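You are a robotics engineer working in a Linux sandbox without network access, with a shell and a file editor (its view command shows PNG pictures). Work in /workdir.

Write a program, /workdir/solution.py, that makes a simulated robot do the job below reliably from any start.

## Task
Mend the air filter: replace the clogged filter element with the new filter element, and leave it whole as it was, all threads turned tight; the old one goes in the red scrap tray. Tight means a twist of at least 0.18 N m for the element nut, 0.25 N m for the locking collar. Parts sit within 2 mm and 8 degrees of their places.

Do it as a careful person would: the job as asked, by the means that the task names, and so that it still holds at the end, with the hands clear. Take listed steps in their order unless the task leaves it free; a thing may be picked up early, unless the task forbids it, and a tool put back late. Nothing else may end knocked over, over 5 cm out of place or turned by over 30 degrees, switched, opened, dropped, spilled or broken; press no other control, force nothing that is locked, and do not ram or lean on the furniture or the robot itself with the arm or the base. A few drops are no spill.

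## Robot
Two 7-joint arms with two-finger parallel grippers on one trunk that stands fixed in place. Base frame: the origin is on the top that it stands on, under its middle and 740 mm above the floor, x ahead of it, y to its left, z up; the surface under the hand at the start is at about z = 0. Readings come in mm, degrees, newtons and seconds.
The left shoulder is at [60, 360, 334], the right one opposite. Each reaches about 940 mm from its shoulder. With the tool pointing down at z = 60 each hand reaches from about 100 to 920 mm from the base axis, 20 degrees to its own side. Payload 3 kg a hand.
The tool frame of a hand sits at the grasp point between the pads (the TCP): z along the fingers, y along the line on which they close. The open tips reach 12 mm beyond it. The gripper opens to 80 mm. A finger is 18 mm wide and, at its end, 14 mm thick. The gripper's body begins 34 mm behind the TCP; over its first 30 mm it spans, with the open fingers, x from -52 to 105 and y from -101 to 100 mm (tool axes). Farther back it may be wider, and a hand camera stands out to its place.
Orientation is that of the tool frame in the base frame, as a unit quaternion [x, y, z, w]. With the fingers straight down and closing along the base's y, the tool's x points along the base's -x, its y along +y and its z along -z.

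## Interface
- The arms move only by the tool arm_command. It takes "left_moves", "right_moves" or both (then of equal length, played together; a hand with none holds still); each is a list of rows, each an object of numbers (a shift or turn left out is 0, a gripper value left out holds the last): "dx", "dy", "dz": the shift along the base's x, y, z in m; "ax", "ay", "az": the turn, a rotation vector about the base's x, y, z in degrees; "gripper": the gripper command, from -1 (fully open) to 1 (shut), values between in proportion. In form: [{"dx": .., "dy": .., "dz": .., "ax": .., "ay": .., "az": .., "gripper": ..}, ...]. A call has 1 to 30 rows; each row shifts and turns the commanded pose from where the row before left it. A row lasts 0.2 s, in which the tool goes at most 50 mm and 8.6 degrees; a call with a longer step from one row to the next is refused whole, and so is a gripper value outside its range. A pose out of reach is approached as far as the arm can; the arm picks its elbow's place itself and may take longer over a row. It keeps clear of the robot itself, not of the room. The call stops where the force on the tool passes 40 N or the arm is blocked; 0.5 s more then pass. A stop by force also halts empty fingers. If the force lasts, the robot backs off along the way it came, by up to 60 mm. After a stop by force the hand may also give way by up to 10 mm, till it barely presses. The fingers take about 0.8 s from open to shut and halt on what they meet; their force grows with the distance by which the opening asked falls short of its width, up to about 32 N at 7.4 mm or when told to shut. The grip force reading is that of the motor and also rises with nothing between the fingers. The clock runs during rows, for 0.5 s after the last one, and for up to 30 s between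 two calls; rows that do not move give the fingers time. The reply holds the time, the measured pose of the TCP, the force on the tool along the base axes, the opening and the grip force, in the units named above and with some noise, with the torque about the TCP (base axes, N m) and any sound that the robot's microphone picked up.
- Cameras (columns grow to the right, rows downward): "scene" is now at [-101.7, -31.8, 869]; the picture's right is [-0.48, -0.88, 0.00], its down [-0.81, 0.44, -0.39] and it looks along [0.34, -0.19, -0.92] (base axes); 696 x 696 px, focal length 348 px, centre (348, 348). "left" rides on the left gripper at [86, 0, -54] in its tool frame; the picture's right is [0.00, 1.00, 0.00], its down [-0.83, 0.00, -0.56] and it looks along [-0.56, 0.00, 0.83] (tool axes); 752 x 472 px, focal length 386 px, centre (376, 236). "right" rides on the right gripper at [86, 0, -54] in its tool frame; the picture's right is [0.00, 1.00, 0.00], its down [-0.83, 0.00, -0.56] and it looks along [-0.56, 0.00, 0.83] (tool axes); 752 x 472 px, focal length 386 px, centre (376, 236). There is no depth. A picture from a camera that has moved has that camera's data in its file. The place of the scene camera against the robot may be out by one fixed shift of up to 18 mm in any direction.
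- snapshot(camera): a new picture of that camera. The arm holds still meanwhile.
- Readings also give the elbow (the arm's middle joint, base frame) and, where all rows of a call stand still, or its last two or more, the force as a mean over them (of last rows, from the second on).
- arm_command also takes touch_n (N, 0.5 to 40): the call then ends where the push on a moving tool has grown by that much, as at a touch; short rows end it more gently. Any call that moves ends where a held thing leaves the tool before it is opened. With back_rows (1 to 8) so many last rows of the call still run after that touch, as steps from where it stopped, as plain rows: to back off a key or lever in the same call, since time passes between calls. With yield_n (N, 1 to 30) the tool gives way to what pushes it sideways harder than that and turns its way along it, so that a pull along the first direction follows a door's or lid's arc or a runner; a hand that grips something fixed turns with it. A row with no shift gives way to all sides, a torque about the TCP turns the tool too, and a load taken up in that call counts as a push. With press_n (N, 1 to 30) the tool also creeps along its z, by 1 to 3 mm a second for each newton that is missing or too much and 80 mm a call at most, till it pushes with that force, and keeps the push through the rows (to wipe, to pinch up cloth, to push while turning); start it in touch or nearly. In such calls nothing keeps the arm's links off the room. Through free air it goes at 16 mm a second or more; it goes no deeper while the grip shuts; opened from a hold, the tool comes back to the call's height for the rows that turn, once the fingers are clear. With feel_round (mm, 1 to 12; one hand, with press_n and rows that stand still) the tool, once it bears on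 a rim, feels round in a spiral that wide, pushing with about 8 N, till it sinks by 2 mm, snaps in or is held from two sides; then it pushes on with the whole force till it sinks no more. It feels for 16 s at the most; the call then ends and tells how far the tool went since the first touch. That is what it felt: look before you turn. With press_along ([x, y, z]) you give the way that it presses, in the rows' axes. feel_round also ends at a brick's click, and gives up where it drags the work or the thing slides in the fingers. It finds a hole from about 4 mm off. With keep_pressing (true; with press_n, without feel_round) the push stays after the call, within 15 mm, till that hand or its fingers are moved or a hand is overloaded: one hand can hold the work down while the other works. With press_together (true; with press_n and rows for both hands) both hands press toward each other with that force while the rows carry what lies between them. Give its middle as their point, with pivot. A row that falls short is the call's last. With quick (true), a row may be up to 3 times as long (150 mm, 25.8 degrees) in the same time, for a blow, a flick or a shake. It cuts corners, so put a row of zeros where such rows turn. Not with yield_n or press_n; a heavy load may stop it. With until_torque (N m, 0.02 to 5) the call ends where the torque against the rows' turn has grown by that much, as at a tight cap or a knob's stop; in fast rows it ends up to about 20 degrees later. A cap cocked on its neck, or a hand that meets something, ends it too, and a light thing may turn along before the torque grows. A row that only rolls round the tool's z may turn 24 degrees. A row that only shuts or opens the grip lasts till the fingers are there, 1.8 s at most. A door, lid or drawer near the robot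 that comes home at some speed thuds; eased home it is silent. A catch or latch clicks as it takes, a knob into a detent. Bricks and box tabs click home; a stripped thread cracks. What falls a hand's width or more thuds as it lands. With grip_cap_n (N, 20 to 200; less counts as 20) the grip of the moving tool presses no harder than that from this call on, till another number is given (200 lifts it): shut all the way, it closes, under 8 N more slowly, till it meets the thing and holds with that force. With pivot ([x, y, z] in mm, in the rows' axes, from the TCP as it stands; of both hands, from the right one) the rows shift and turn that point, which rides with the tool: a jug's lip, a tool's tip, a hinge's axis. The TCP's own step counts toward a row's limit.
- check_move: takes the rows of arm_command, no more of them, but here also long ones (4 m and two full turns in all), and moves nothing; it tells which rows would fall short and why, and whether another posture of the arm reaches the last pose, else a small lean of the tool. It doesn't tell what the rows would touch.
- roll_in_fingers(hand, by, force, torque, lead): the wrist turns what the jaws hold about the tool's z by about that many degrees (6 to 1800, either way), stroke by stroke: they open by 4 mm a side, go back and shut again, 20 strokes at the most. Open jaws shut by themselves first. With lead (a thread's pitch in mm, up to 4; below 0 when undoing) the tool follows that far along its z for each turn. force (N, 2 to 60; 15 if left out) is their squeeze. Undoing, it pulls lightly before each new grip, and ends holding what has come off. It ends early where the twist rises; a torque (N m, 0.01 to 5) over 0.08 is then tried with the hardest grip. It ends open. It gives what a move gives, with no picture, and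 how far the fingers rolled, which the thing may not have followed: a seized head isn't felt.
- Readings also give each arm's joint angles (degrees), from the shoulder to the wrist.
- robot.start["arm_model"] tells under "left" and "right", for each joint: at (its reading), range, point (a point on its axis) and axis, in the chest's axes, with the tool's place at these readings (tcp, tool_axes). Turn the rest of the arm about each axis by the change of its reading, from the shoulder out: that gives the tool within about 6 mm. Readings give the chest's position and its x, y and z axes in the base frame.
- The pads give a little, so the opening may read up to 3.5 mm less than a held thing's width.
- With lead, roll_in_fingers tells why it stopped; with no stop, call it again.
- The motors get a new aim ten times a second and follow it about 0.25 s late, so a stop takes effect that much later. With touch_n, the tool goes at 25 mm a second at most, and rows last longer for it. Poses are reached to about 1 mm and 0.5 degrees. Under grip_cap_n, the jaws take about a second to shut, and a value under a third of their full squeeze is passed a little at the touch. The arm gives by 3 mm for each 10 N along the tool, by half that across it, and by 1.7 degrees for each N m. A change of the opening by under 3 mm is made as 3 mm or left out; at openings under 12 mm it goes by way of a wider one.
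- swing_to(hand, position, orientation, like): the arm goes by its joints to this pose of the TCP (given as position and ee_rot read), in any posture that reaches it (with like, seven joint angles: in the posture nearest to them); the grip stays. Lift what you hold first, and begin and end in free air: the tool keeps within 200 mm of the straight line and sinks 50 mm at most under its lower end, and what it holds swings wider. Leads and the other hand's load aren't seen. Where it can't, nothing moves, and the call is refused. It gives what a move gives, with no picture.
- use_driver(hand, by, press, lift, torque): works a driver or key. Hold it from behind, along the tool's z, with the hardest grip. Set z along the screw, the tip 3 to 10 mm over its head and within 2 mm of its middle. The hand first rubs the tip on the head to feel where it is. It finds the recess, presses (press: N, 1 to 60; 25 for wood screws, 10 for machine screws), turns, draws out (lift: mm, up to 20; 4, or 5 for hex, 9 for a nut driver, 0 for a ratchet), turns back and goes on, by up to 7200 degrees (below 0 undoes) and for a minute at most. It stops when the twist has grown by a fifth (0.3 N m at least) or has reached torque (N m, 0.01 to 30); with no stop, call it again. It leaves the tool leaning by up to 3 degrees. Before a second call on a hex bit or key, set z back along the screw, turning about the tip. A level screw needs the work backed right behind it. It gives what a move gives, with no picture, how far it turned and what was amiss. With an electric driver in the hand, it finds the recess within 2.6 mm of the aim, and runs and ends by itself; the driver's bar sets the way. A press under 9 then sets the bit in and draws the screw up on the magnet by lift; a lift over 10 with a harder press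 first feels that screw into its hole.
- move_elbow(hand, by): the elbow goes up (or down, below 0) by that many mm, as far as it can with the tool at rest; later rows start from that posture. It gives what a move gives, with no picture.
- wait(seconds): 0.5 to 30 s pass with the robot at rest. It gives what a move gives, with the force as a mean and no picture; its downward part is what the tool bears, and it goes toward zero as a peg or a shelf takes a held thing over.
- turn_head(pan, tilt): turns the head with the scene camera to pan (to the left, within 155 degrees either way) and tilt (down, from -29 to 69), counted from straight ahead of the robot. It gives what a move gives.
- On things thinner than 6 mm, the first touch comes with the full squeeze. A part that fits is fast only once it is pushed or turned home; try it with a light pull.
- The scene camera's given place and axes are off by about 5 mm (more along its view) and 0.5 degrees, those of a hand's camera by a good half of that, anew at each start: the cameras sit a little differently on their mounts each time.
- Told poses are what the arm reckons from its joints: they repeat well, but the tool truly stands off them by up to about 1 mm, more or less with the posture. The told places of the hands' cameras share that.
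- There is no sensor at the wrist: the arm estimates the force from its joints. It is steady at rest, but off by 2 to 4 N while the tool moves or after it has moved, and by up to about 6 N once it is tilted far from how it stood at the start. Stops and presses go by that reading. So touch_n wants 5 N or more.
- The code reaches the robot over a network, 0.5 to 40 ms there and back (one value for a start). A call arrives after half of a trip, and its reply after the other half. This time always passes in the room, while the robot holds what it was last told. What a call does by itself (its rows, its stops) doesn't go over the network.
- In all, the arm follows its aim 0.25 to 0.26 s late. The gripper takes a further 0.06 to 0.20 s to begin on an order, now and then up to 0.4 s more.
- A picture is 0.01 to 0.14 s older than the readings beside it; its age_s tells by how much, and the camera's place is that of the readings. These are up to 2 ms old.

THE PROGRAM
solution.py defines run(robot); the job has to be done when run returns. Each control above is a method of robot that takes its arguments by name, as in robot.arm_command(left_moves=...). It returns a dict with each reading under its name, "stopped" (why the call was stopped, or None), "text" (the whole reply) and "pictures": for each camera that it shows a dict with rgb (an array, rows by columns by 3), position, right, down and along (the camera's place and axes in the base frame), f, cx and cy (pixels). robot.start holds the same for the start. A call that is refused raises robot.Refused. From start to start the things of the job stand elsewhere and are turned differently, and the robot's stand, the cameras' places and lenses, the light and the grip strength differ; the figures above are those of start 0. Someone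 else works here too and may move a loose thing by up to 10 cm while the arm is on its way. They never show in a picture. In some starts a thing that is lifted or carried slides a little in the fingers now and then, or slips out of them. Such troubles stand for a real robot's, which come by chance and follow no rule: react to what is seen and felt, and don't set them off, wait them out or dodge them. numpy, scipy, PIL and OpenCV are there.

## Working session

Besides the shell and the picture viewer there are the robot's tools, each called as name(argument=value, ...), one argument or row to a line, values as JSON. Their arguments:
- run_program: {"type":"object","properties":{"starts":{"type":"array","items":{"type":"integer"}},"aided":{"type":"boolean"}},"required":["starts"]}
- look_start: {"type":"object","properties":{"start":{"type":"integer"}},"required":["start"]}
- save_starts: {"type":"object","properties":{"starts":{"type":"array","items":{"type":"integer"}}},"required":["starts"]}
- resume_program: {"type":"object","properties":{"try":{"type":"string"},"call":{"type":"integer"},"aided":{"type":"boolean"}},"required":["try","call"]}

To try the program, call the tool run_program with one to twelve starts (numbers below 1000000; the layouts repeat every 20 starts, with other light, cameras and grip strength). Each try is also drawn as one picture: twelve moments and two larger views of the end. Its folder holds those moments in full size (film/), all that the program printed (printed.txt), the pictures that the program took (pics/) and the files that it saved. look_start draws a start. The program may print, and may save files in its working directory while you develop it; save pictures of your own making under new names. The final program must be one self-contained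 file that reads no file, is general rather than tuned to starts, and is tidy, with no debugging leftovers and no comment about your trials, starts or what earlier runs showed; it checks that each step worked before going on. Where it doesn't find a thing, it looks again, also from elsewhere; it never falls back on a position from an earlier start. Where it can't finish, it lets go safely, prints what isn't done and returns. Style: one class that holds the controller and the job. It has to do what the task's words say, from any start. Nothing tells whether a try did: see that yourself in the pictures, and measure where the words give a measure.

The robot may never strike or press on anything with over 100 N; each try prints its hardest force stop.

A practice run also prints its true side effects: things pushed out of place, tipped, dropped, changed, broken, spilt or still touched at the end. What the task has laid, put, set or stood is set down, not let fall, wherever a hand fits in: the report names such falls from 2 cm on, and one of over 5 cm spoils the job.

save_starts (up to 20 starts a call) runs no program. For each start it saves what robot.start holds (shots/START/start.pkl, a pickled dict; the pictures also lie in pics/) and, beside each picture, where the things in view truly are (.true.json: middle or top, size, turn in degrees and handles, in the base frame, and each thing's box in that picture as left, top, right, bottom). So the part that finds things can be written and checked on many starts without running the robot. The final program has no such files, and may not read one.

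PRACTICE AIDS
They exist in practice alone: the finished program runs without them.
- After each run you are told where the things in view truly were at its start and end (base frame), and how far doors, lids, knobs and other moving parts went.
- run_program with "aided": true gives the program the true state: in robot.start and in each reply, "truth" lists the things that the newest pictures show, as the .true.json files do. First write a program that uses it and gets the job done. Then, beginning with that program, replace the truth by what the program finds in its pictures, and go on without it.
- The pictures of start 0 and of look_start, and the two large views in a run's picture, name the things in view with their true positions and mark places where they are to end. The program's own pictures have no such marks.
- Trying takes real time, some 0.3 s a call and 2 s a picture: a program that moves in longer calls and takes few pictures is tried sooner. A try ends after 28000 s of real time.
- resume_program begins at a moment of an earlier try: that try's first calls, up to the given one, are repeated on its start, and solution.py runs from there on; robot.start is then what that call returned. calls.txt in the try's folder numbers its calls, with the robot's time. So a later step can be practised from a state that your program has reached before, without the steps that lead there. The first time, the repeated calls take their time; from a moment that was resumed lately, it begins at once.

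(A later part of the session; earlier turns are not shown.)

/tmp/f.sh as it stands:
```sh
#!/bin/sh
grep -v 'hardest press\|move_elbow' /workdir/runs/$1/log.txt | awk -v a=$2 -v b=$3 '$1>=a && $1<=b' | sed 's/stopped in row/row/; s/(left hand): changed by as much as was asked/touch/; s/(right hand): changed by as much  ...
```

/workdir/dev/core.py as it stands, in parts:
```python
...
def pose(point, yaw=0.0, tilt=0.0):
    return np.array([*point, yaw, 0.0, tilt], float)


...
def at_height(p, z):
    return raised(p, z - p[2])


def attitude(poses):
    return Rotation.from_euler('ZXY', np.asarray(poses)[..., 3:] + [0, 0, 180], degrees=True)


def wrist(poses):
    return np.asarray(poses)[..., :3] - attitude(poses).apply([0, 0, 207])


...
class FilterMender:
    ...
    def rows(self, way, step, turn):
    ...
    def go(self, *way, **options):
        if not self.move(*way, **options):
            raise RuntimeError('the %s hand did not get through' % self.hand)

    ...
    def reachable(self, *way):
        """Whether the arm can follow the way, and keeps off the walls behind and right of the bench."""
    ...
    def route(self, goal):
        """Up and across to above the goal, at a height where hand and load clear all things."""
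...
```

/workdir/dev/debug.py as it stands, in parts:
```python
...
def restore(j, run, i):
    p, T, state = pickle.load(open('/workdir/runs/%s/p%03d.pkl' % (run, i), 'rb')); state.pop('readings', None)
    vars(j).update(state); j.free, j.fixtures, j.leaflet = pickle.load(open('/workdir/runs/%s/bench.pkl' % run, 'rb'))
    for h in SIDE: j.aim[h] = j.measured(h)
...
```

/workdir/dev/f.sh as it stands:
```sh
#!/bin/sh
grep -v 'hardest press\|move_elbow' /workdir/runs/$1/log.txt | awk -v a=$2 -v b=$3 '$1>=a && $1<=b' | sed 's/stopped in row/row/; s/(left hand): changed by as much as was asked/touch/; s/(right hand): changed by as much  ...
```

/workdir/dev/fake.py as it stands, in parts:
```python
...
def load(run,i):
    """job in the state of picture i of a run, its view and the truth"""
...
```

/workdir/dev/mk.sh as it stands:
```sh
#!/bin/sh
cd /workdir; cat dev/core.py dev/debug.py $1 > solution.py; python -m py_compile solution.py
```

run_program(
  starts=[60,62,81,83,85,87,88,89,90,93,96,99],
  aided=true,
)

```text
start 60: the program ran to its end; ended at 830 s after 614 calls; force stops 0; side effects: none; picture: runs/039_start60/film.png
truly, at the start (base frame, mm): new filter element middle [292.0, -195.0, 18.0], turned 57.0 degrees; clear filter bowl middle [280.0, -40.0, 111.0], turned -90.0 degrees; slotted guard middle [280.0, -40.0, 100.0], turned -90.0 degrees; element nut middle [280.0, -40.0, 129.0], turned -90.0 degrees; locking collar middle [280.0, -40.0, 58.0], turned -90.0 degrees; scrap top [184.0, -244.0, 4.0], turned -109.0 degrees; filter leaflet middle [618.0, -143.0, 133.0], turned -92.0 degrees; red scrap tray middle [184.0, -244.0, 11.0], turned -109.0 degrees
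truly, at the end (base frame, mm): swirl ring middle [280.0, -40.0, 65.0], turned -90.0 degrees; new filter element middle [280.0, -41.0, 88.0], turned 62.0 degrees; element seal middle [279.0, -40.0, 110.0], turned 165.0 degrees; clear filter bowl middle [280.0, -40.0, 110.0], turned -89.0 degrees; slotted guard middle [280.0, -39.0, 100.0], turned -93.0 degrees; element nut middle [280.0, -40.0, 129.0], turned 118.0 degrees; locking collar middle [280.0, -40.0, 58.0], turned -64.0 degrees; clogged filter element middle [186.0, -245.0, 22.0], turned -76.0 degrees; scrap top [184.0, -244.0, 4.0], turned -109.0 degrees; red scrap tray middle [184.0, -244.0, 11.0], turned -109.0 degrees; filter leaflet middle [618.0, -143.0, 133.0], turned -92.0 degrees
The filter is mended.

start 62: the program ran to its end; ended at 1240 s after 1698 calls; force stops 0; side effects: none; picture: runs/039_start62/film.png
truly, at the start (base frame, mm): new filter element middle [9.0, -104.0, 18.0], turned 151.0 degrees; clear filter bowl middle [180.0, 60.0, 111.0], turned -90.0 degrees; slotted guard middle [180.0, 60.0, 100.0], turned -90.0 degrees; element nut middle [180.0, 60.0, 129.0], turned -90.0 degrees; locking collar middle [180.0, 60.0, 58.0], turned -90.0 degrees; scrap top [167.0, -113.0, 4.0], turned 69.0 degrees; filter leaflet middle [391.0, 114.0, 133.0], turned -85.0 degrees; ribbed grip middle [298.0, 445.0, 54.0], turned -90.0 degrees
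truly, at the end (base frame, mm): swirl ring middle [179.0, 60.0, 66.0], turned -90.0 degrees; new filter element middle [9.0, -104.0, 18.0], turned 151.0 degrees; element seal middle [118.0, -261.0, 4.0], turned -111.0 degrees; baffle disc middle [211.0, -281.0, 4.0], turned -98.0 degrees; clear filter bowl middle [341.0, -167.0, 55.0], turned -24.0 degrees; slotted guard middle [340.0, -168.0, 44.0], turned -24.0 degrees; element nut middle [212.0, -216.0, 8.0], turned 38.0 degrees; locking collar middle [340.0, -167.0, 9.0], turned -12.0 degrees; clogged filter element middle [179.0, 60.0, 88.0], turned -90.0 degrees; scrap top [167.0, -113.0, 4.0], turned 69.0 degrees; filter leaflet middle [391.0, 114.0, 133.0], turned -85.0 degrees; ribbed grip middle [298.0, 445.0, 54.0], turned -90.0 degrees; fleece disc middle [222.0, 445.0, 30.0], turned -90.0 degrees; backing pad middle [298.0, 529.0, 20.0], turned -90.0 degrees
Trying again: the left hand did not get through.
Trying again: the seal was not found.
Trying again: no hand gets at the seal.
Trying again: the seal was not found.
Trying again: the seal was not found.
Trying again: the seal was not found.
Trying again: the seal was not found.
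Trying again: the left hand did not get through.
Trying again: the seal was not found.
Trying again: no hand gets at the seal.
Trying again: the seal was not found.
Trying again: no hand gets at the seal.
Trying again: the seal was not found.
Trying again: no hand gets at the seal.
Trying again: the left hand did not get through.
Trying again: no hand gets at the seal.
Stopped: the seal was not found. Not done: take off the seal, put the old element in the tray, fit the new element, fit the seal, fit the baffle, fit and tighten the nut, fit the bowl and tighten the collar.

start 81: the program ran to its end; ended at 1122 s after 874 calls; force stops 0; side effects: none; picture: runs/039_start81/film.png
truly, at the start (base frame, mm): new filter element middle [331.0, -35.0, 18.0], turned -82.0 degrees; clear filter bowl middle [230.0, 10.0, 111.0], turned -90.0 degrees; slotted guard middle [230.0, 10.0, 100.0], turned -90.0 degrees; element nut middle [230.0, 10.0, 129.0], turned -90.0 degrees; locking collar middle [230.0, 10.0, 58.0], turned -90.0 degrees; scrap top [225.0, -220.0, 4.0], turned -90.0 degrees; filter leaflet middle [492.0, -107.0, 133.0], turned -89.0 degrees
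truly, at the end (base frame, mm): swirl ring middle [230.0, 10.0, 65.0], turned -90.0 degrees; new filter element middle [229.0, 10.0, 88.0], turned 9.0 degrees; baffle disc middle [230.0, 10.0, 118.0], turned -91.0 degrees; clear filter bowl middle [230.0, 10.0, 110.0], turned -90.0 degrees; slotted guard middle [230.0, 10.0, 100.0], turned -90.0 degrees; element nut middle [230.0, 10.0, 129.0], turned 43.0 degrees; locking collar middle [230.0, 10.0, 58.0], turned -75.0 degrees; clogged filter element middle [235.0, -221.0, 22.0], turned -55.0 degrees; scrap top [225.0, -220.0, 4.0], turned -90.0 degrees; filter leaflet middle [492.0, -107.0, 133.0], turned -89.0 degrees; red scrap tray middle [225.0, -220.0, 11.0], turned -90.0 degrees
Trying again: the left hand did not get through.
Trying again: the left hand did not get through.
Trying again: the left hand did not get through.
The filter is mended.

start 83: the program ran to its end; ended at 1236 s after 1012 calls; force stops 0; side effects: none; picture: runs/039_start83/film.png
truly, at the start (base frame, mm): new filter element middle [316.0, -78.0, 18.0], turned 120.0 degrees; clear filter bowl middle [280.0, 10.0, 111.0], turned -90.0 degrees; slotted guard middle [280.0, 10.0, 100.0], turned -90.0 degrees; element nut middle [280.0, 10.0, 129.0], turned -90.0 degrees; locking collar middle [280.0, 10.0, 58.0], turned -90.0 degrees; scrap top [173.0, -102.0, 4.0], turned -84.0 degrees; filter leaflet middle [478.0, 29.0, 133.0], turned -91.0 degrees; ribbed grip middle [398.0, 395.0, 54.0], turned -90.0 degrees
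truly, at the end (base frame, mm): swirl ring middle [280.0, 10.0, 65.0], turned -91.0 degrees; new filter element middle [280.0, 9.0, 88.0], turned 179.0 degrees; clear filter bowl middle [280.0, 10.0, 110.0], turned -150.0 degrees; slotted guard middle [280.0, 10.0, 100.0], turned 100.0 degrees; element nut middle [280.0, 10.0, 129.0], turned 84.0 degrees; locking collar middle [280.0, 10.0, 58.0], turned 116.0 degrees; clogged filter element middle [174.0, -103.0, 22.0], turned -93.0 degrees; scrap top [173.0, -102.0, 4.0], turned -83.0 degrees; filter leaflet middle [478.0, 29.0, 133.0], turned -91.0 degrees; red scrap tray middle [173.0, -102.0, 11.0], turned -83.0 degrees
Trying again: the left hand did not get through.
Trying again: the bowl was not found.
The filter is mended.

start 85: the program ran to its end; ended at 706 s after 958 calls; force stops 0; side effects: none; picture: runs/039_start85/film.png
truly, at the start (base frame, mm): new filter element middle [192.0, 12.0, 18.0], turned 13.0 degrees; clear filter bowl middle [280.0, 60.0, 111.0], turned -90.0 degrees; slotted guard middle [280.0, 60.0, 100.0], turned -90.0 degrees; element nut middle [280.0, 60.0, 129.0], turned -90.0 degrees; locking collar middle [280.0, 60.0, 58.0], turned -90.0 degrees; scrap top [256.0, -153.0, 4.0], turned 81.0 degrees; filter leaflet middle [525.0, -33.0, 133.0], turned -93.0 degrees; ribbed grip middle [398.0, 445.0, 54.0], turned -90.0 degrees
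truly, at the end (base frame, mm): swirl ring middle [280.0, 60.0, 66.0], turned -90.0 degrees; new filter element middle [135.0, 37.0, 11.0], turned 16.0 degrees; element seal middle [388.0, -89.0, 4.0], turned 90.0 degrees; baffle disc middle [195.0, -56.0, 4.0], turned 177.0 degrees; element nut middle [339.0, -42.0, 8.0], turned -112.0 degrees; clogged filter element middle [255.0, -155.0, 22.0], turned -105.0 degrees; scrap top [256.0, -153.0, 4.0], turned 81.0 degrees; red scrap tray middle [256.0, -153.0, 11.0], turned 81.0 degrees; filter leaflet middle [525.0, -33.0, 133.0], turned -93.0 degrees
Trying again: the left hand did not get through.
Trying again: the left hand did not get through.
Trying again: the left hand did not get through.
Trying again: the new element was not found.
Trying again: the new element was not found.
Trying again: the new element was not found.
Trying again: the new element was not found.
Trying again: the new element was not found.
Trying again: the new element was not found.
Trying again: the new element was not found.
Trying again: the new element was not found.
Trying again: the new element was not found.
Trying again: the new element was not found.
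Trying again: the new element was not found.
Trying again: the new element was not found.
Trying again: the new element was not found.
Stopped: the new element was not found. Not done: fit the new element, fit the seal, fit the baffle, fit and tighten the nut, fit the bowl and tighten the collar.

start 87: the program ran to its end; ended at 1182 s after 946 calls; force stops 0; side effects: none; picture: runs/039_start87/film.png
truly, at the start (base frame, mm): new filter element middle [352.0, 51.0, 18.0], turned -12.0 degrees; clear filter bowl middle [280.0, 60.0, 111.0], turned -90.0 degrees; slotted guard middle [280.0, 60.0, 100.0], turned -90.0 degrees; element nut middle [280.0, 60.0, 129.0], turned -90.0 degrees; locking collar middle [280.0, 60.0, 58.0], turned -90.0 degrees; scrap top [169.0, -92.0, 4.0], turned 70.0 degrees; filter leaflet middle [554.0, -50.0, 133.0], turned -91.0 degrees; ribbed grip middle [398.0, 445.0, 54.0], turned -90.0 degrees; fleece disc middle [322.0, 445.0, 30.0], turned -90.0 degrees; backing pad middle [398.0, 529.0, 20.0], turned -90.0 degrees
truly, at the end (base frame, mm): swirl ring middle [280.0, 60.0, 65.0], turned -89.0 degrees; new filter element middle [280.0, 60.0, 88.0], turned 43.0 degrees; baffle disc middle [281.0, 60.0, 118.0], turned -89.0 degrees; clear filter bowl middle [280.0, 60.0, 110.0], turned -93.0 degrees; slotted guard middle [280.0, 60.0, 100.0], turned -93.0 degrees; element nut middle [280.0, 60.0, 129.0], turned 125.0 degrees; locking collar middle [280.0, 60.0, 58.0], turned -81.0 degrees; clogged filter element middle [169.0, -95.0, 22.0], turned -126.0 degrees; scrap top [169.0, -92.0, 4.0], turned 70.0 degrees; red scrap tray middle [169.0, -92.0, 11.0], turned 70.0 degrees; filter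 leaflet middle [554.0, -50.0, 133.0], turned -91.0 degrees
Trying again: the left hand did not get through.
Trying again: the left hand did not get through.
Trying again: the left hand did not get through.
Trying again: the left hand did not get through.
Trying again: the left hand did not get through.
The filter is mended.

start 88: the program ran to its end; ended at 1293 s after 1081 calls; force stops 0; side effects: none; picture: runs/039_start88/film.png
truly, at the start (base frame, mm): new filter element middle [329.0, -103.0, 18.0], turned -87.0 degrees; clear filter bowl middle [280.0, 60.0, 111.0], turned -90.0 degrees; slotted guard middle [280.0, 60.0, 100.0], turned -90.0 degrees; element nut middle [280.0, 60.0, 129.0], turned -90.0 degrees; locking collar middle [280.0, 60.0, 58.0], turned -90.0 degrees; scrap top [148.0, -83.0, 4.0], turned 74.0 degrees; filter leaflet middle [529.0, 166.0, 133.0], turned -72.0 degrees; ribbed grip middle [398.0, 445.0, 54.0], turned -90.0 degrees
truly, at the end (base frame, mm): swirl ring middle [280.0, 60.0, 65.0], turned -90.0 degrees; new filter element middle [280.0, 60.0, 88.0], turned -51.0 degrees; baffle disc middle [280.0, 60.0, 118.0], turned 17.0 degrees; clear filter bowl middle [280.0, 60.0, 110.0], turned -95.0 degrees; slotted guard middle [280.0, 60.0, 100.0], turned -96.0 degrees; element nut middle [280.0, 60.0, 129.0], turned 91.0 degrees; locking collar middle [280.0, 60.0, 58.0], turned -96.0 degrees; clogged filter element middle [151.0, -84.0, 22.0], turned 174.0 degrees; scrap top [148.0, -83.0, 4.0], turned 74.0 degrees; filter leaflet middle [529.0, 166.0, 133.0], turned -72.0 degrees; red scrap tray middle [148.0, -83.0, 11.0], turned 74.0 degrees
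Trying again: the left hand did not get through.
Trying again: the left hand did not get through.
The filter is mended.

start 89: the program ran to its end; ended at 1222 s after 921 calls; force stops 0; side effects: none; picture: runs/039_start89/film.png
truly, at the start (base frame, mm): new filter element middle [403.0, -134.0, 18.0], turned -13.0 degrees; clear filter bowl middle [280.0, 10.0, 111.0], turned -90.0 degrees; slotted guard middle [280.0, 10.0, 100.0], turned -90.0 degrees; element nut middle [280.0, 10.0, 129.0], turned -90.0 degrees; locking collar middle [280.0, 10.0, 58.0], turned -90.0 degrees; scrap top [275.0, -220.0, 4.0], turned -90.0 degrees; filter leaflet middle [562.0, 86.0, 133.0], turned -95.0 degrees; red scrap tray middle [275.0, -220.0, 11.0], turned -90.0 degrees
truly, at the end (base frame, mm): new filter element middle [279.0, 10.0, 88.0], turned 1.0 degrees; element seal middle [280.0, 10.0, 110.0], turned -21.0 degrees; clear filter bowl middle [280.0, 10.0, 111.0], turned -86.0 degrees; slotted guard middle [280.0, 10.0, 100.0], turned -100.0 degrees; element nut middle [280.0, 10.0, 129.0], turned 88.0 degrees; locking collar middle [280.0, 10.0, 58.0], turned -48.0 degrees; clogged filter element middle [276.0, -222.0, 22.0], turned -72.0 degrees; scrap top [275.0, -220.0, 4.0], turned -90.0 degrees; filter leaflet middle [562.0, 86.0, 133.0], turned -95.0 degrees; red scrap tray middle [275.0, -220.0, 11.0], turned -90.0 degrees
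Trying again: the left hand did not get through.
Trying again: the left hand did not get through.
Trying again: the left hand did not get through.
Trying again: the left hand did not get through.
Trying again: the fingers did not close on the bowl.
Trying again: the fingers did not close on the bowl.
The filter is mended.

start 90: the program ran to its end; ended at 1966 s after 1988 calls; force stops 0; side effects: none; picture: runs/039_start90/film.png
truly, at the start (base frame, mm): new filter element middle [202.0, -73.0, 18.0], turned 86.0 degrees; clear filter bowl middle [280.0, -40.0, 111.0], turned -90.0 degrees; slotted guard middle [280.0, -40.0, 100.0], turned -90.0 degrees; element nut middle [280.0, -40.0, 129.0], turned -90.0 degrees; locking collar middle [280.0, -40.0, 58.0], turned -90.0 degrees; scrap top [275.0, -270.0, 4.0], turned -90.0 degrees; filter leaflet middle [520.0, -23.0, 133.0], turned -86.0 degrees; red scrap tray middle [275.0, -270.0, 11.0], turned -90.0 degrees
truly, at the end (base frame, mm): swirl ring middle [280.0, -39.0, 66.0], turned -89.0 degrees; new filter element middle [280.0, -40.0, 88.0], turned 22.0 degrees; element seal middle [280.0, -40.0, 110.0], turned -70.0 degrees; baffle disc middle [44.0, -49.0, 4.0], turned 16.0 degrees; clear filter bowl middle [290.0, 87.0, 55.0], turned -89.0 degrees; slotted guard middle [290.0, 88.0, 44.0], turned -89.0 degrees; element nut middle [308.0, -153.0, 8.0], turned -110.0 degrees; locking collar middle [290.0, 88.0, 9.0], turned -87.0 degrees; clogged filter element middle [273.0, -269.0, 22.0], turned -80.0 degrees; scrap top [275.0, -270.0, 4.0], turned -90.0 degrees; ribbed grip middle [398.0, 345.0, 54.0], turned -90.0 degrees; fleece disc middle [322.0, 345.0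, 30.0], turned -90.0 degrees; backing pad middle [398.0, 429.0, 20.0], turned -90.0 degrees; nose cone middle [334.0, 441.0, 31.0], turned -90.0 degrees; paddle lever middle [394.0, 493.0, 45.0], turned -90.0 degrees; filter leaflet middle [520.0, -23.0, 133.0], turned -86.0 degrees
Trying again: the left hand did not get through.
Trying again: the left hand did not get through.
Trying again: the baffle was not found.
Trying again: the baffle was not found.
Trying again: the baffle was not found.
Trying again: the baffle was not found.
Trying again: the baffle was not found.
Trying again: the baffle was not found.
Trying again: the left hand did not get through.
Trying again: the baffle was not found.
Trying again: the baffle was not found.
Trying again: the baffle was not found.
Trying again: the baffle was not found.
Trying again: the baffle was not found.
Trying again: the baffle was not found.
Trying again: the baffle was not found.
Stopped: the baffle was not found. Not done: fit the baffle, fit and tighten the nut, fit the bowl and tighten the collar.

start 93: the program ran to its end; ended at 1083 s after 868 calls; force stops 0; side effects: none; picture: runs/039_start93/film.png
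truly, at the start (base frame, mm): new filter element middle [145.0, 53.0, 18.0], turned -136.0 degrees; clear filter bowl middle [280.0, 60.0, 111.0], turned -90.0 degrees; slotted guard middle [280.0, 60.0, 100.0], turned -90.0 degrees; element nut middle [280.0, 60.0, 129.0], turned -90.0 degrees; locking collar middle [280.0, 60.0, 58.0], turned -90.0 degrees; scrap top [341.0, -56.0, 4.0], turned 9.0 degrees; filter leaflet middle [591.0, 92.0, 133.0], turned -81.0 degrees; ribbed grip middle [398.0, 445.0, 54.0], turned -90.0 degrees
truly, at the end (base frame, mm): new filter element middle [279.0, 60.0, 88.0], turned -114.0 degrees; baffle disc middle [279.0, 60.0, 118.0], turned -179.0 degrees; clear filter bowl middle [280.0, 60.0, 110.0], turned -88.0 degrees; slotted guard middle [280.0, 60.0, 100.0], turned -88.0 degrees; element nut middle [280.0, 60.0, 129.0], turned 61.0 degrees; locking collar middle [280.0, 60.0, 58.0], turned -54.0 degrees; clogged filter element middle [338.0, -59.0, 22.0], turned -152.0 degrees; scrap top [341.0, -56.0, 4.0], turned 9.0 degrees; red scrap tray middle [341.0, -56.0, 11.0], turned 9.0 degrees; filter leaflet middle [591.0, 92.0, 133.0], turned -81.0 degrees
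Trying again: the left hand did not get through.
The filter is mended.

start 96: the program ran to its end; ended at 1487 s after 1102 calls; force stops 0; side effects: none; picture: runs/039_start96/film.png
truly, at the start (base frame, mm): new filter element middle [378.0, 17.0, 18.0], turned 26.0 degrees; clear filter bowl middle [280.0, 60.0, 111.0], turned -90.0 degrees; slotted guard middle [280.0, 60.0, 100.0], turned -90.0 degrees; element nut middle [280.0, 60.0, 129.0], turned -90.0 degrees; locking collar middle [280.0, 60.0, 58.0], turned -90.0 degrees; scrap top [295.0, -144.0, 4.0], turned 45.0 degrees; filter leaflet middle [574.0, 113.0, 133.0], turned -101.0 degrees
truly, at the end (base frame, mm): swirl ring middle [281.0, 60.0, 65.0], turned -89.0 degrees; new filter element middle [280.0, 60.0, 88.0], turned -117.0 degrees; baffle disc middle [280.0, 60.0, 118.0], turned -104.0 degrees; clear filter bowl middle [281.0, 60.0, 110.0], turned -89.0 degrees; slotted guard middle [280.0, 60.0, 100.0], turned -94.0 degrees; element nut middle [280.0, 60.0, 129.0], turned 85.0 degrees; locking collar middle [280.0, 60.0, 58.0], turned -114.0 degrees; clogged filter element middle [308.0, -150.0, 22.0], turned -68.0 degrees; scrap top [291.0, -149.0, 4.0], turned 47.0 degrees; red scrap tray middle [291.0, -149.0, 11.0], turned 47.0 degrees; filter leaflet middle [575.0, 113.0, 133.0], turned -101.0 degrees
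Trying again: the left hand did not get through.
Trying again: the left hand did not get through.
Trying again: the left hand did not get through.
Trying again: no hand gets at the new element.
Trying again: the left hand did not get through.
The filter is mended.

start 99: the program ran to its end; ended at 1034 s after 2290 calls; force stops 0; side effects: lf element is still touched; picture: runs/039_start99/film.png
truly, at the start (base frame, mm): new filter element middle [264.0, -88.0, 18.0], turned 148.0 degrees; clear filter bowl middle [230.0, 10.0, 111.0], turned -90.0 degrees; slotted guard middle [230.0, 10.0, 100.0], turned -90.0 degrees; element nut middle [230.0, 10.0, 129.0], turned -90.0 degrees; locking collar middle [230.0, 10.0, 58.0], turned -90.0 degrees; scrap top [114.0, -92.0, 4.0], turned -95.0 degrees; filter leaflet middle [453.0, -1.0, 133.0], turned -102.0 degrees
truly, at the end (base frame, mm): swirl ring middle [230.0, 10.0, 66.0], turned -90.0 degrees; new filter element middle [134.0, 61.0, 32.0], turned -104.0 degrees; element seal middle [244.0, -216.0, 4.0], turned -128.0 degrees; baffle disc middle [195.0, -167.0, 4.0], turned -71.0 degrees; clear filter bowl middle [308.0, 137.0, 55.0], turned -83.0 degrees; slotted guard middle [307.0, 138.0, 44.0], turned -83.0 degrees; element nut middle [255.0, -147.0, 8.0], turned 142.0 degrees; locking collar middle [308.0, 137.0, 9.0], turned -73.0 degrees; clogged filter element middle [113.0, -97.0, 22.0], turned -50.0 degrees; scrap top [114.0, -92.0, 4.0], turned -95.0 degrees; red scrap tray middle [114.0, -92.0, 11.0], turned -95.0 degrees; filter leaflet middle [453.0, -1.0, 133.0], turned -102.0 degrees; exhaust ring middle [196.0, 391.0, 20.0], turned -90.0 degrees;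 fleece disc middle [272.0, 395.0, 30.0], turned -90.0 degrees; ribbed grip middle [348.0, 395.0, 54.0], turned -90.0 degrees; chuck middle [204.0, 460.0, 30.0], turned -90.0 degrees
Trying again: the left hand did not get through.
Trying again: the left hand did not get through.
Trying again: the right hand did not get through.
Trying again: the left hand did not get through.
Trying again: the new element is not where it was.
Trying again: no place was found for the new element.
Trying again: no place was found for the new element.
Trying again: no place was found for the new element.
Trying again: no place was found for the new element.
Trying again: no place was found for the new element.
Trying again: no place was found for the new element.
Trying again: no place was found for the new element.
Trying again: no place was found for the new element.
Trying again: no place was found for the new element.
Trying again: no place was found for the new element.
Trying again: no place was found for the new element.
Stopped: no place was found for the new element. Not done: fit the new element, fit the seal, fit the baffle, fit and tighten the nut, fit the bowl and tighten the collar.
The hand is not clear: no place was found for the new element.
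```

```bash
cd /workdir; grep -c leant runs/039_*/log.txt | grep -v ':0'; show(){ echo == $1; grep '!! DROP\|!! FAIL\|!! MOVED\|inspect\|pick_up\|leant\|out of reach' runs/039_start$1/log.txt | sed 's/  */ /g; s/left hand out of reach, approached as far as the arm can//; s/array//g' | cut -c1-150 | sed -n "$2p"; }; show 62 1,12; show 85 3,16; show 90 1,12; show 99 4,26
```

```text
== 62
 527 522.7 !! DROP seal at [ 164.2 -215.5 66.4] w 0.0
 527 522.7 !! FAIL in set_down : the left hand did not get through
 544 540.4 inspect seal [ 162.1 -223.8 4. ] p023 None true [118.0, -261.0, 4.0] 0
 557 546.2 inspect seal [ 117.8 -263.2 4. ] p025 None true [118.0, -261.0, 4.0] 0
 626 597.7 !! FAIL in search : the seal was not found
 645 612.0 inspect seal [ 120.1 -265.5 4. ] p050 (([ 117.3, -260.4, 5.3]), [0.0, 0.0, 1.0]) true [118.0, -261.0, 4.0] 0
 688 622.6 pick_up False level 0.0
 688 622.6 !! FAIL in recover : no hand gets at the seal
 709 637.8 inspect seal [ 117.4 -260.6 4. ] p052 None true [118.0, -261.0, 4.0] 0
 775 684.8 !! FAIL in search : the seal was not found
 794 695.9 inspect seal [ 118. -260.2 4. ] p075 None true [118.0, -261.0, 4.0] 0
 860 740.4 !! FAIL in search : the seal was not found
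== 85
 420 538.6 inspect new element [192.4 10.5 18. ] p025 (([192.8, 10.8, 18.6]), [0.0, 0.0, 1.0]) true [192.0, 11.0, 18.0] 0
 430 554.4 pick_up True level 0.0
 437 560.9 !! DROP new element at [163.9 56.5 52. ] w 0.0
 437 560.9 !! FAIL in set_down : the left hand did not get through
 454 580.6 inspect new element [165.5 88.2 18. ] p030 (([166.5, 88.2, 18.6]), [0.0, 0.0, 1.0]) true [167.0, 89.0, 18.0] 0
 462 595.0 pick_up True level 0.0
 466 600.0 !! DROP new element at [149.2 62.7 175.2] w 0.0
 466 600.0 !! FAIL in set_down : the left hand did not get through
 485 617.2 inspect new element [196.6 96.1 18. ] p035 (([197.2, 93.9, 12.1]), [0.97, 0.26, 0.0]) true [197.0, 95.0, 11.0] 90
 493 631.2 pick_up True level -20.0
 552 646.2 !! FAIL in search : the new element was not found
 583 652.7 !! FAIL in search : the new element was not found
 614 657.2 !! FAIL in search : the new element was not found
 645 661.7 !! FAIL in search : the new element was not found
== 90
 251 291.3 !! DROP bowl at [291.2 136. 242. ] w 0.0
 251 291.3 !! FAIL in set_down : the left hand did not get through
 270 308.4 inspect bowl [288.2 88.1 104.2] p013 (([288.8, 87.4, 104.1]), [0.0, 0.0, 1.0]) true [290.0, 87.0, 55.0] 0
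 453 565.8 !! DROP baffle at [279.2 -39.7 157.6] w 0.0
 453 565.8 !! FAIL in fit : the left hand did not get through
 473 579.5 inspect baffle [ 41.3 -48.1 3.8] p032 None true [44.0, -49.0, 4.0] 180
 498 605.5 inspect baffle [339.4 380. 3.8] p040 None true [44.0, -49.0, 4.0] 180
 501 611.4 inspect baffle [585.5 492.7 3.8] p041 None true [44.0, -49.0, 4.0] 180
 515 624.1 inspect baffle [574.7 465.8 3.8] p045 None true [44.0, -49.0, 4.0] 180
 558 660.2 !! FAIL in search : the baffle was not found
 577 670.3 inspect baffle [ 44.7 -47.3 3.8] p061 None true [44.0, -49.0, 4.0] 180
 600 694.5 inspect baffle [342.6 378.4 3.8] p068 None true [44.0, -49.0, 4.0] 180
== 99
 346 466.0 pick_up True level 0.0
 372 495.8 inspect nut [ 226.1 -136.8 10. ] p022 (([ 227.7, -136.4, 5.2]), [0.0, 0.0, 1.0]) true [227.0, -136.0, 8.0] 180
 381 507.4 pick_up True level 15.0
 382 510.4 !! MOVED new element [264.0, -88.0, 18.0] -> [248.0, -111.0, 11.0] tilt 90 yaw 148.0 147.0
 383 511.3 !! DROP nut at [273.6 -64.8 224.3] w 0.0
 383 511.3 !! FAIL in turn_over : the left hand did not get through
 402 533.2 inspect nut [ 187.7 -188.9 10. ] p027 (([ 188.6, -189.1, 4.7]), [0.0, 0.0, 1.0]) true [188.0, -189.0, 8.0] 180
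 410 541.5 pick_up True level 0.0
 435 571.2 inspect nut [ 227.3 -136.5 10. ] p033 (([ 228.1, -136.1, 5.4]), [0.0, 0.0, 1.0]) true [228.0, -136.0, 8.0] 180
 446 584.7 pick_up True level 15.0
 454 605.0 !! DROP nut at [390.2 -13.8 350.7] w 0.0
 457 615.4 !! FAIL in turn_over : the right hand did not get through
 484 650.6 inspect nut [ 227.5 -137.1 10. ] p039 (([ 229.1, -137.2, 5. ]), [0.0, 0.0, 1.0]) true [229.0, -137.0, 8.0] 180
 492 661.3 pick_up True level 15.0
 513 701.0 !! MOVED new element [251.0, -113.0, 11.0] -> [246.0, -110.0, 11.0] tilt 90 yaw 154.0 149.0
 515 704.7 !! MOVED new element [244.0, -109.0, 11.0] -> [242.0, -103.0, 11.0] tilt 90 yaw 145.0 148.0
 534 731.2 inspect nut [ 255.7 -148.3 10. ] p045 (([ 255.6, -147.3, 9.9]), [0.0, 0.0, 1.0]) true [255.0, -147.0, 8.0] 0
 552 747.0 !! DROP baffle at [ 195.3 -168.6 35.4] w 0.0
 552 747.0 !! FAIL in set_down : the left hand did not get through
 571 773.4 inspect baffle [ 192.7 -169.5 3.8] p051 (([ 191.6, -170.2, 4.9]), [0.0, 0.0, 1.0]) true [191.0, -169.0, 4.0] 0
 579 783.4 pick_up True level 0.0
 605 814.9 inspect baffle [ 193.7 -169.4 3.8] p057 (([ 195.3, -167.3, 3.6]), [0.0, 0.0, 1.0]) true [195.0, -167.0, 4.0] 0
 651 863.7 !! FAIL in approach : the new element is not where it was
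```

```bash
cd /workdir; dev/f.sh 039_start85 486 556 170 | cut -c1-170; echo; dev/f.sh 039_start99 651 800 170 | head -24; echo; grep '!! DROP\|!! FAIL\|inspect\|pick_up' runs/039_start96/log.txt | sed 's/  */ /g; s/array//g' | cut -c1-150 | tail -16; python - <<'E'
import pickle,glob
f=sorted(glob.glob('/workdir/runs/039_start85/p*.pkl'))
for x in f[-3:]:
    R=pickle.load(open(x,'rb'))[2]['readings']; print(x[-8:],R['left_position'],R['left_elbow'],R['left_joint angles'])
E
```

```text
 490 627.4 >> take new element [208.8 97. 14.1 -15. 0. 0. ] left
 493 631.2 held new element [18.1 -0.7 2.9 90. ] tcp [208.7 97. 33.9] w 22.9
 493 631.2 pick_up True level -20.0
 496 634.3 !! SLID new element [17.7 0.6 2.7 70. ] tcp [163.9 56.5 174.5] w 22.9
 497 634.3 look p036 [164. 56. 175. -26.1 0. -20. ] tray [-1.5 0.2]; baffle [-0.4 -2.3]; old element [ 5.5 -9.7]
 519 636.9 look p037 [148. 24. 175. -75.3 0. -20. ] tray [0.1 2.8]; nut [-1.4 2.3]; baffle [-0.8 0.9]; seal [-0.9 1.7]
 522 643.1 {'touch_n': 6} p [148.1 24.1 26.2] F [1.8, 0.7, 0.4] Tz -0.03 w 22.3 row 14 touch
 523 644.0 !! SLID new element [20. -9.4 8.8 90. ] tcp [148.1 24.1 26.2] w 43.2
 524 645.1 >> search new element left
 552 646.2 !! FAIL in search : the new element was not found
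 552 646.2 >> empty_hand left
 553 648.2 wait {'seconds': 1.0} p [147.9 24.1 59.6] F [3.0, -0.5, 0.9] Tz -0.32 w 80.0 
 555 651.8 >> search new element left

 651 863.7 look p063 [ 264.4 -88.1 64. -245.5 0. 0. ] nut [0.9 0.1]; baffle [-0.1 -0.3]
 651 863.7 !! FAIL in approach : the new element is not where it was
 651 863.7 >> empty_hand left
 652 865.3 wait {'seconds': 1.0} p [263.6 -87.4 63.6] F [-0.6, 1.3, 0.7] Tz 0.01 w 45.4 
 654 869.1 >> search new element left
 658 876.6 look p064 [214.4 -88.1 310. 0. 0. 0. ] nut [ 1.1 -1.3]; baffle [ 1.5 -2. ]; seal [ 1.2 -1.2]
 670 887.2 inspect new element [240.5 -97.5 18. ] p068 (array([ 242. , -104.3, 12. ]), [-0.5, -0.87, 0.0]) true [242.0, -104.0, 11.0] 90
 675 895.0 >> take new element [ 236. -114.7 16.9 -105. 0. 30. ] left
 678 898.8 held new element [ 4.7 0.3 9.5 90. ] tcp [ 236.4 -114.5 36.9] w 23.2
 678 898.8 pick_up True level -20.0
 682 903.0 !! SLID new element [ 4.8 0.6 10.8 40. ] tcp [147.6 55.2 174.8] w 23.2
 683 903.0 look p069 [148. 56. 175. -13.9 0. -20. ] bowl [ 1.8 -0.3]; nut [1.2 0.4]; baffle [ 4.9 -5.1]; seal [ 1.7 -0.1]; old element [ 2.1 -2. ]
 694 904.9 look p070 [ 208.2 -150.3 175. -21.9 0. -20. ] nut [ 2.3 -2.5]; baffle [ 2.2 -3. ]; seal [ 2.7 -2.7]
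 697 909.8 {'touch_n': 6} p [ 291.2 -185.4 32.9] F [1.7, 1.1, 2.7] Tz -0.12 w 23.2 row 12 touch
 698 910.9 {'touch_n': 6} p [ 291.2 -185.3 32.9] F [1.4, 1.6, 2.3] Tz -0.15 w 23.2 row 3 touch
 699 912.1 {'touch_n': 6} p [ 291.2 -185.2 32.9] F [1.8, 1.6, 2.3] Tz -0.14 w 23.2 row 3 touch
 700 913.3 !! SLID new element [ 6.6 -8.1 20.8 90. ] tcp [ 291.2 -185.2 32.8] w 43.2
 701 914.4 >> search new element left
 705 917.5 look p071 [ 242. -184. 310. 0. 0. 0.] nut [ 1. -1.9]; baffle [ 0.8 -2.2]; seal [ 0.7 -1.3]
 714 927.6 inspect new element [ 290.6 -198.6 18. ] p074 (array([ 289.6, -194.8, 13.9]), [0.87, -0.5, 0.0]) true [289.0, -193.0, 11.0] 90
 722 937.8 >> take new element [ 300. -200.8 17.3 -15. 0. -10. ] left
 725 941.6 held new element [16.9 1.3 2.5 90. ] tcp [ 300.3 -200.5 37.5] w 22.7
 725 941.6 pick_up True level -20.0
 729 944.6 !! SLID new element [16.7 1. 1.8 80. ] tcp [148.4 55.4 174.4] w 22.7

 568 724.8 inspect new element [ 188.8 -117.6 18. ] p048 (([ 197.2, -112.2, 11.7]), [-0.0, -1.0, 0.0]) true [198.0, -112.0, 11.0] 90
 571 736.9 pick_up False level 45.0
 571 736.9 !! FAIL in recover : no hand gets at the new element
 592 760.5 inspect new element [ 190.6 -107.1 18. ] p053 (([ 197.2, -112.2, 11.7]), [0.0, 1.0, 0.0]) true [198.0, -112.0, 11.0] 90
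 603 775.1 pick_up True level 45.0
 607 781.4 !! DROP new element at [ 302. -114.7 174.9] w 0.0
 607 781.4 !! FAIL in set_down : the left hand did not get through
 626 805.5 inspect new element [ 270.6 -156.9 18. ] p058 (([ 272.6, -164.9, 15.8]), [-0.71, -0.71, 0.0]) true [273.0, -164.0, 15.0] 90
 636 817.5 pick_up True level -20.0
 661 847.6 inspect new element [351. -44.9 18. ] p064 (([348.7, -42.4, 11.9]), [0.98, -0.17, 0.0]) true [349.0, -42.0, 11.0] 90
 669 861.3 pick_up True level -20.0
 696 894.8 inspect new element [335.6 -42. 18. ] p070 (([332.6, -39.5, 12.1]), [-0.98, 0.17, 0.0]) true [333.0, -39.0, 11.0] 90
 704 908.5 pick_up True level 45.0
 729 943.8 inspect new element [205.5 -74.9 18. ] p076 (([203.4, -69.6, 11.8]), [-0.91, 0.42, 0.0]) true [204.0, -69.0, 11.0] 90
 738 957.6 pick_up True level 45.0
 765 994.1 inspect new element [197.9 -64.4 18. ] p082 (([196.8, -63.5, 18.1]), [0.0, 0.0, 1.0]) true [197.0, -63.0, 18.0] 180
p035.pkl [234.9, 23.8, 174.3] [287.9, 464.8, 542.7] [136.4, -51.3, -80.2, 154.1, -63.2, 59.8, -135.9]
p036.pkl [163.9, 56.5, 174.5] [92.1, 435.9, 650.1] [89.7, -27.0, -23.0, 173.5, -57.4, 28.0, 92.4]
p037.pkl [147.5, 24.0, 175.0] [122.0, 412.3, 650.1] [99.1, -22.3, -40.2, 172.4, -60.3, 10.0, 42.2]
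```

```bash
cd /workdir; cat > /tmp/x.py <<'E'
def experiment(j):
    s=j.robot; restore(j,'039_start85',37); j.held=None
    R=j.readings; print(j.aim['left'],R['left_joint angles'],R['left_elbow'])
    for g in ([148,24,310,-75,0,-20],[98,24,310,0,0,0],[220,80,310,0,0,0],[370,-70,310,0,0,0],[300,0,330,-75,0,0]):
        w=j.route(np.array(g,float)); t=s.check_move(left_moves=j.rows(w,600,40))['text']; print(g,j.reachable(*w),t[:330].replace('\n',' | '))
    print(j.wall, wrist(j.aim['left']))
    j.go(at_height(j.aim['left'],300))
    goal=pose([380,60,380],-45)
    r=s.swing_to(hand='left',position=goal[:3].tolist(),orientation=attitude(goal).as_quat().tolist(),like=[45,-5,0,125,0,55,0]); print(r['text'][:700])
E
sh dev/mk.sh /tmp/x.py
```

```text
(no output)
```

resume_program(
  try="039_start85",
  call=555,
  aided=true,
)

```text
start 85: the program ran to its end; ended at 653 s after 11 calls; force stops 0; side effects: none; picture: runs/040_start85/film.png
truly, at the start (base frame, mm): new filter element middle [192.0, 12.0, 18.0], turned 13.0 degrees; clear filter bowl middle [280.0, 60.0, 111.0], turned -90.0 degrees; slotted guard middle [280.0, 60.0, 100.0], turned -90.0 degrees; element nut middle [280.0, 60.0, 129.0], turned -90.0 degrees; locking collar middle [280.0, 60.0, 58.0], turned -90.0 degrees; scrap top [256.0, -153.0, 4.0], turned 81.0 degrees; filter leaflet middle [525.0, -33.0, 133.0], turned -93.0 degrees; ribbed grip middle [398.0, 445.0, 54.0], turned -90.0 degrees
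truly, at the end (base frame, mm): element seal middle [388.0, -89.0, 4.0], turned 90.0 degrees; baffle disc middle [195.0, -56.0, 4.0], turned 177.0 degrees; element nut middle [339.0, -42.0, 8.0], turned -112.0 degrees; clogged filter element middle [255.0, -155.0, 22.0], turned -105.0 degrees; scrap top [256.0, -153.0, 4.0], turned 81.0 degrees; red scrap tray middle [256.0, -153.0, 11.0], turned 81.0 degrees; filter leaflet middle [525.0, -33.0, 133.0], turned -93.0 degrees
[148.7  24.1 213.6 -75.3  -0.1 -20.4] [-0.4, -24.9, 58.2, 152.1, -124.4, -33.0, 118.0] [-32.9, 288.9, 638.9]
[148, 24, 310, -75, 0, -20] False left hand would fall short: row 1 (row 1: joint 6, 7 at its end (1 is at the shoulder); short by 98.0 mm and 1.0 degrees; another posture of the arm reaches the last pose)
[98, 24, 310, 0, 0, 0] False left hand would fall short: row 1, 2 (row 1: joint 6, 7 at its end (1 is at the shoulder); short by 56.0 mm and 39.0 degrees; another posture of the arm reaches the last pose)
[220, 80, 310, 0, 0, 0] False left hand would fall short: row 1, 2 (row 1: joint 6, 7 at its end (1 is at the shoulder); short by 67.0 mm and 39.0 degrees; another posture of the arm reaches the last pose)
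[370, -70, 310, 0, 0, 0] False left hand would fall short: row 1, 2 (row 1: joint 6, 7 at its end (1 is at the shoulder); short by 130.0 mm and 39.0 degrees; another posture of the arm reaches the last pose)
[300, 0, 330, -75, 0, 0] False left hand would fall short: row 1 (row 1: joint 6, 7 at its end (1 is at the shoulder); short by 193.0 mm and 20.0 degrees; another posture of the arm reaches the last pose)
664.0 [130.7  94.1 407.6]
~~~~~~~~~~~~~^^^^^
  File "solution.py", line 1309, in experiment
    j.go(at_height(j.aim['left'],300))
    ~~~~^^^^^^^^^^^^^^^^^^^^^^^^^^^^^^
  File "solution.py", line 211, in go
    raise RuntimeError('the %s hand did not get through' % self.hand)
RuntimeError: the left hand did not get through
```

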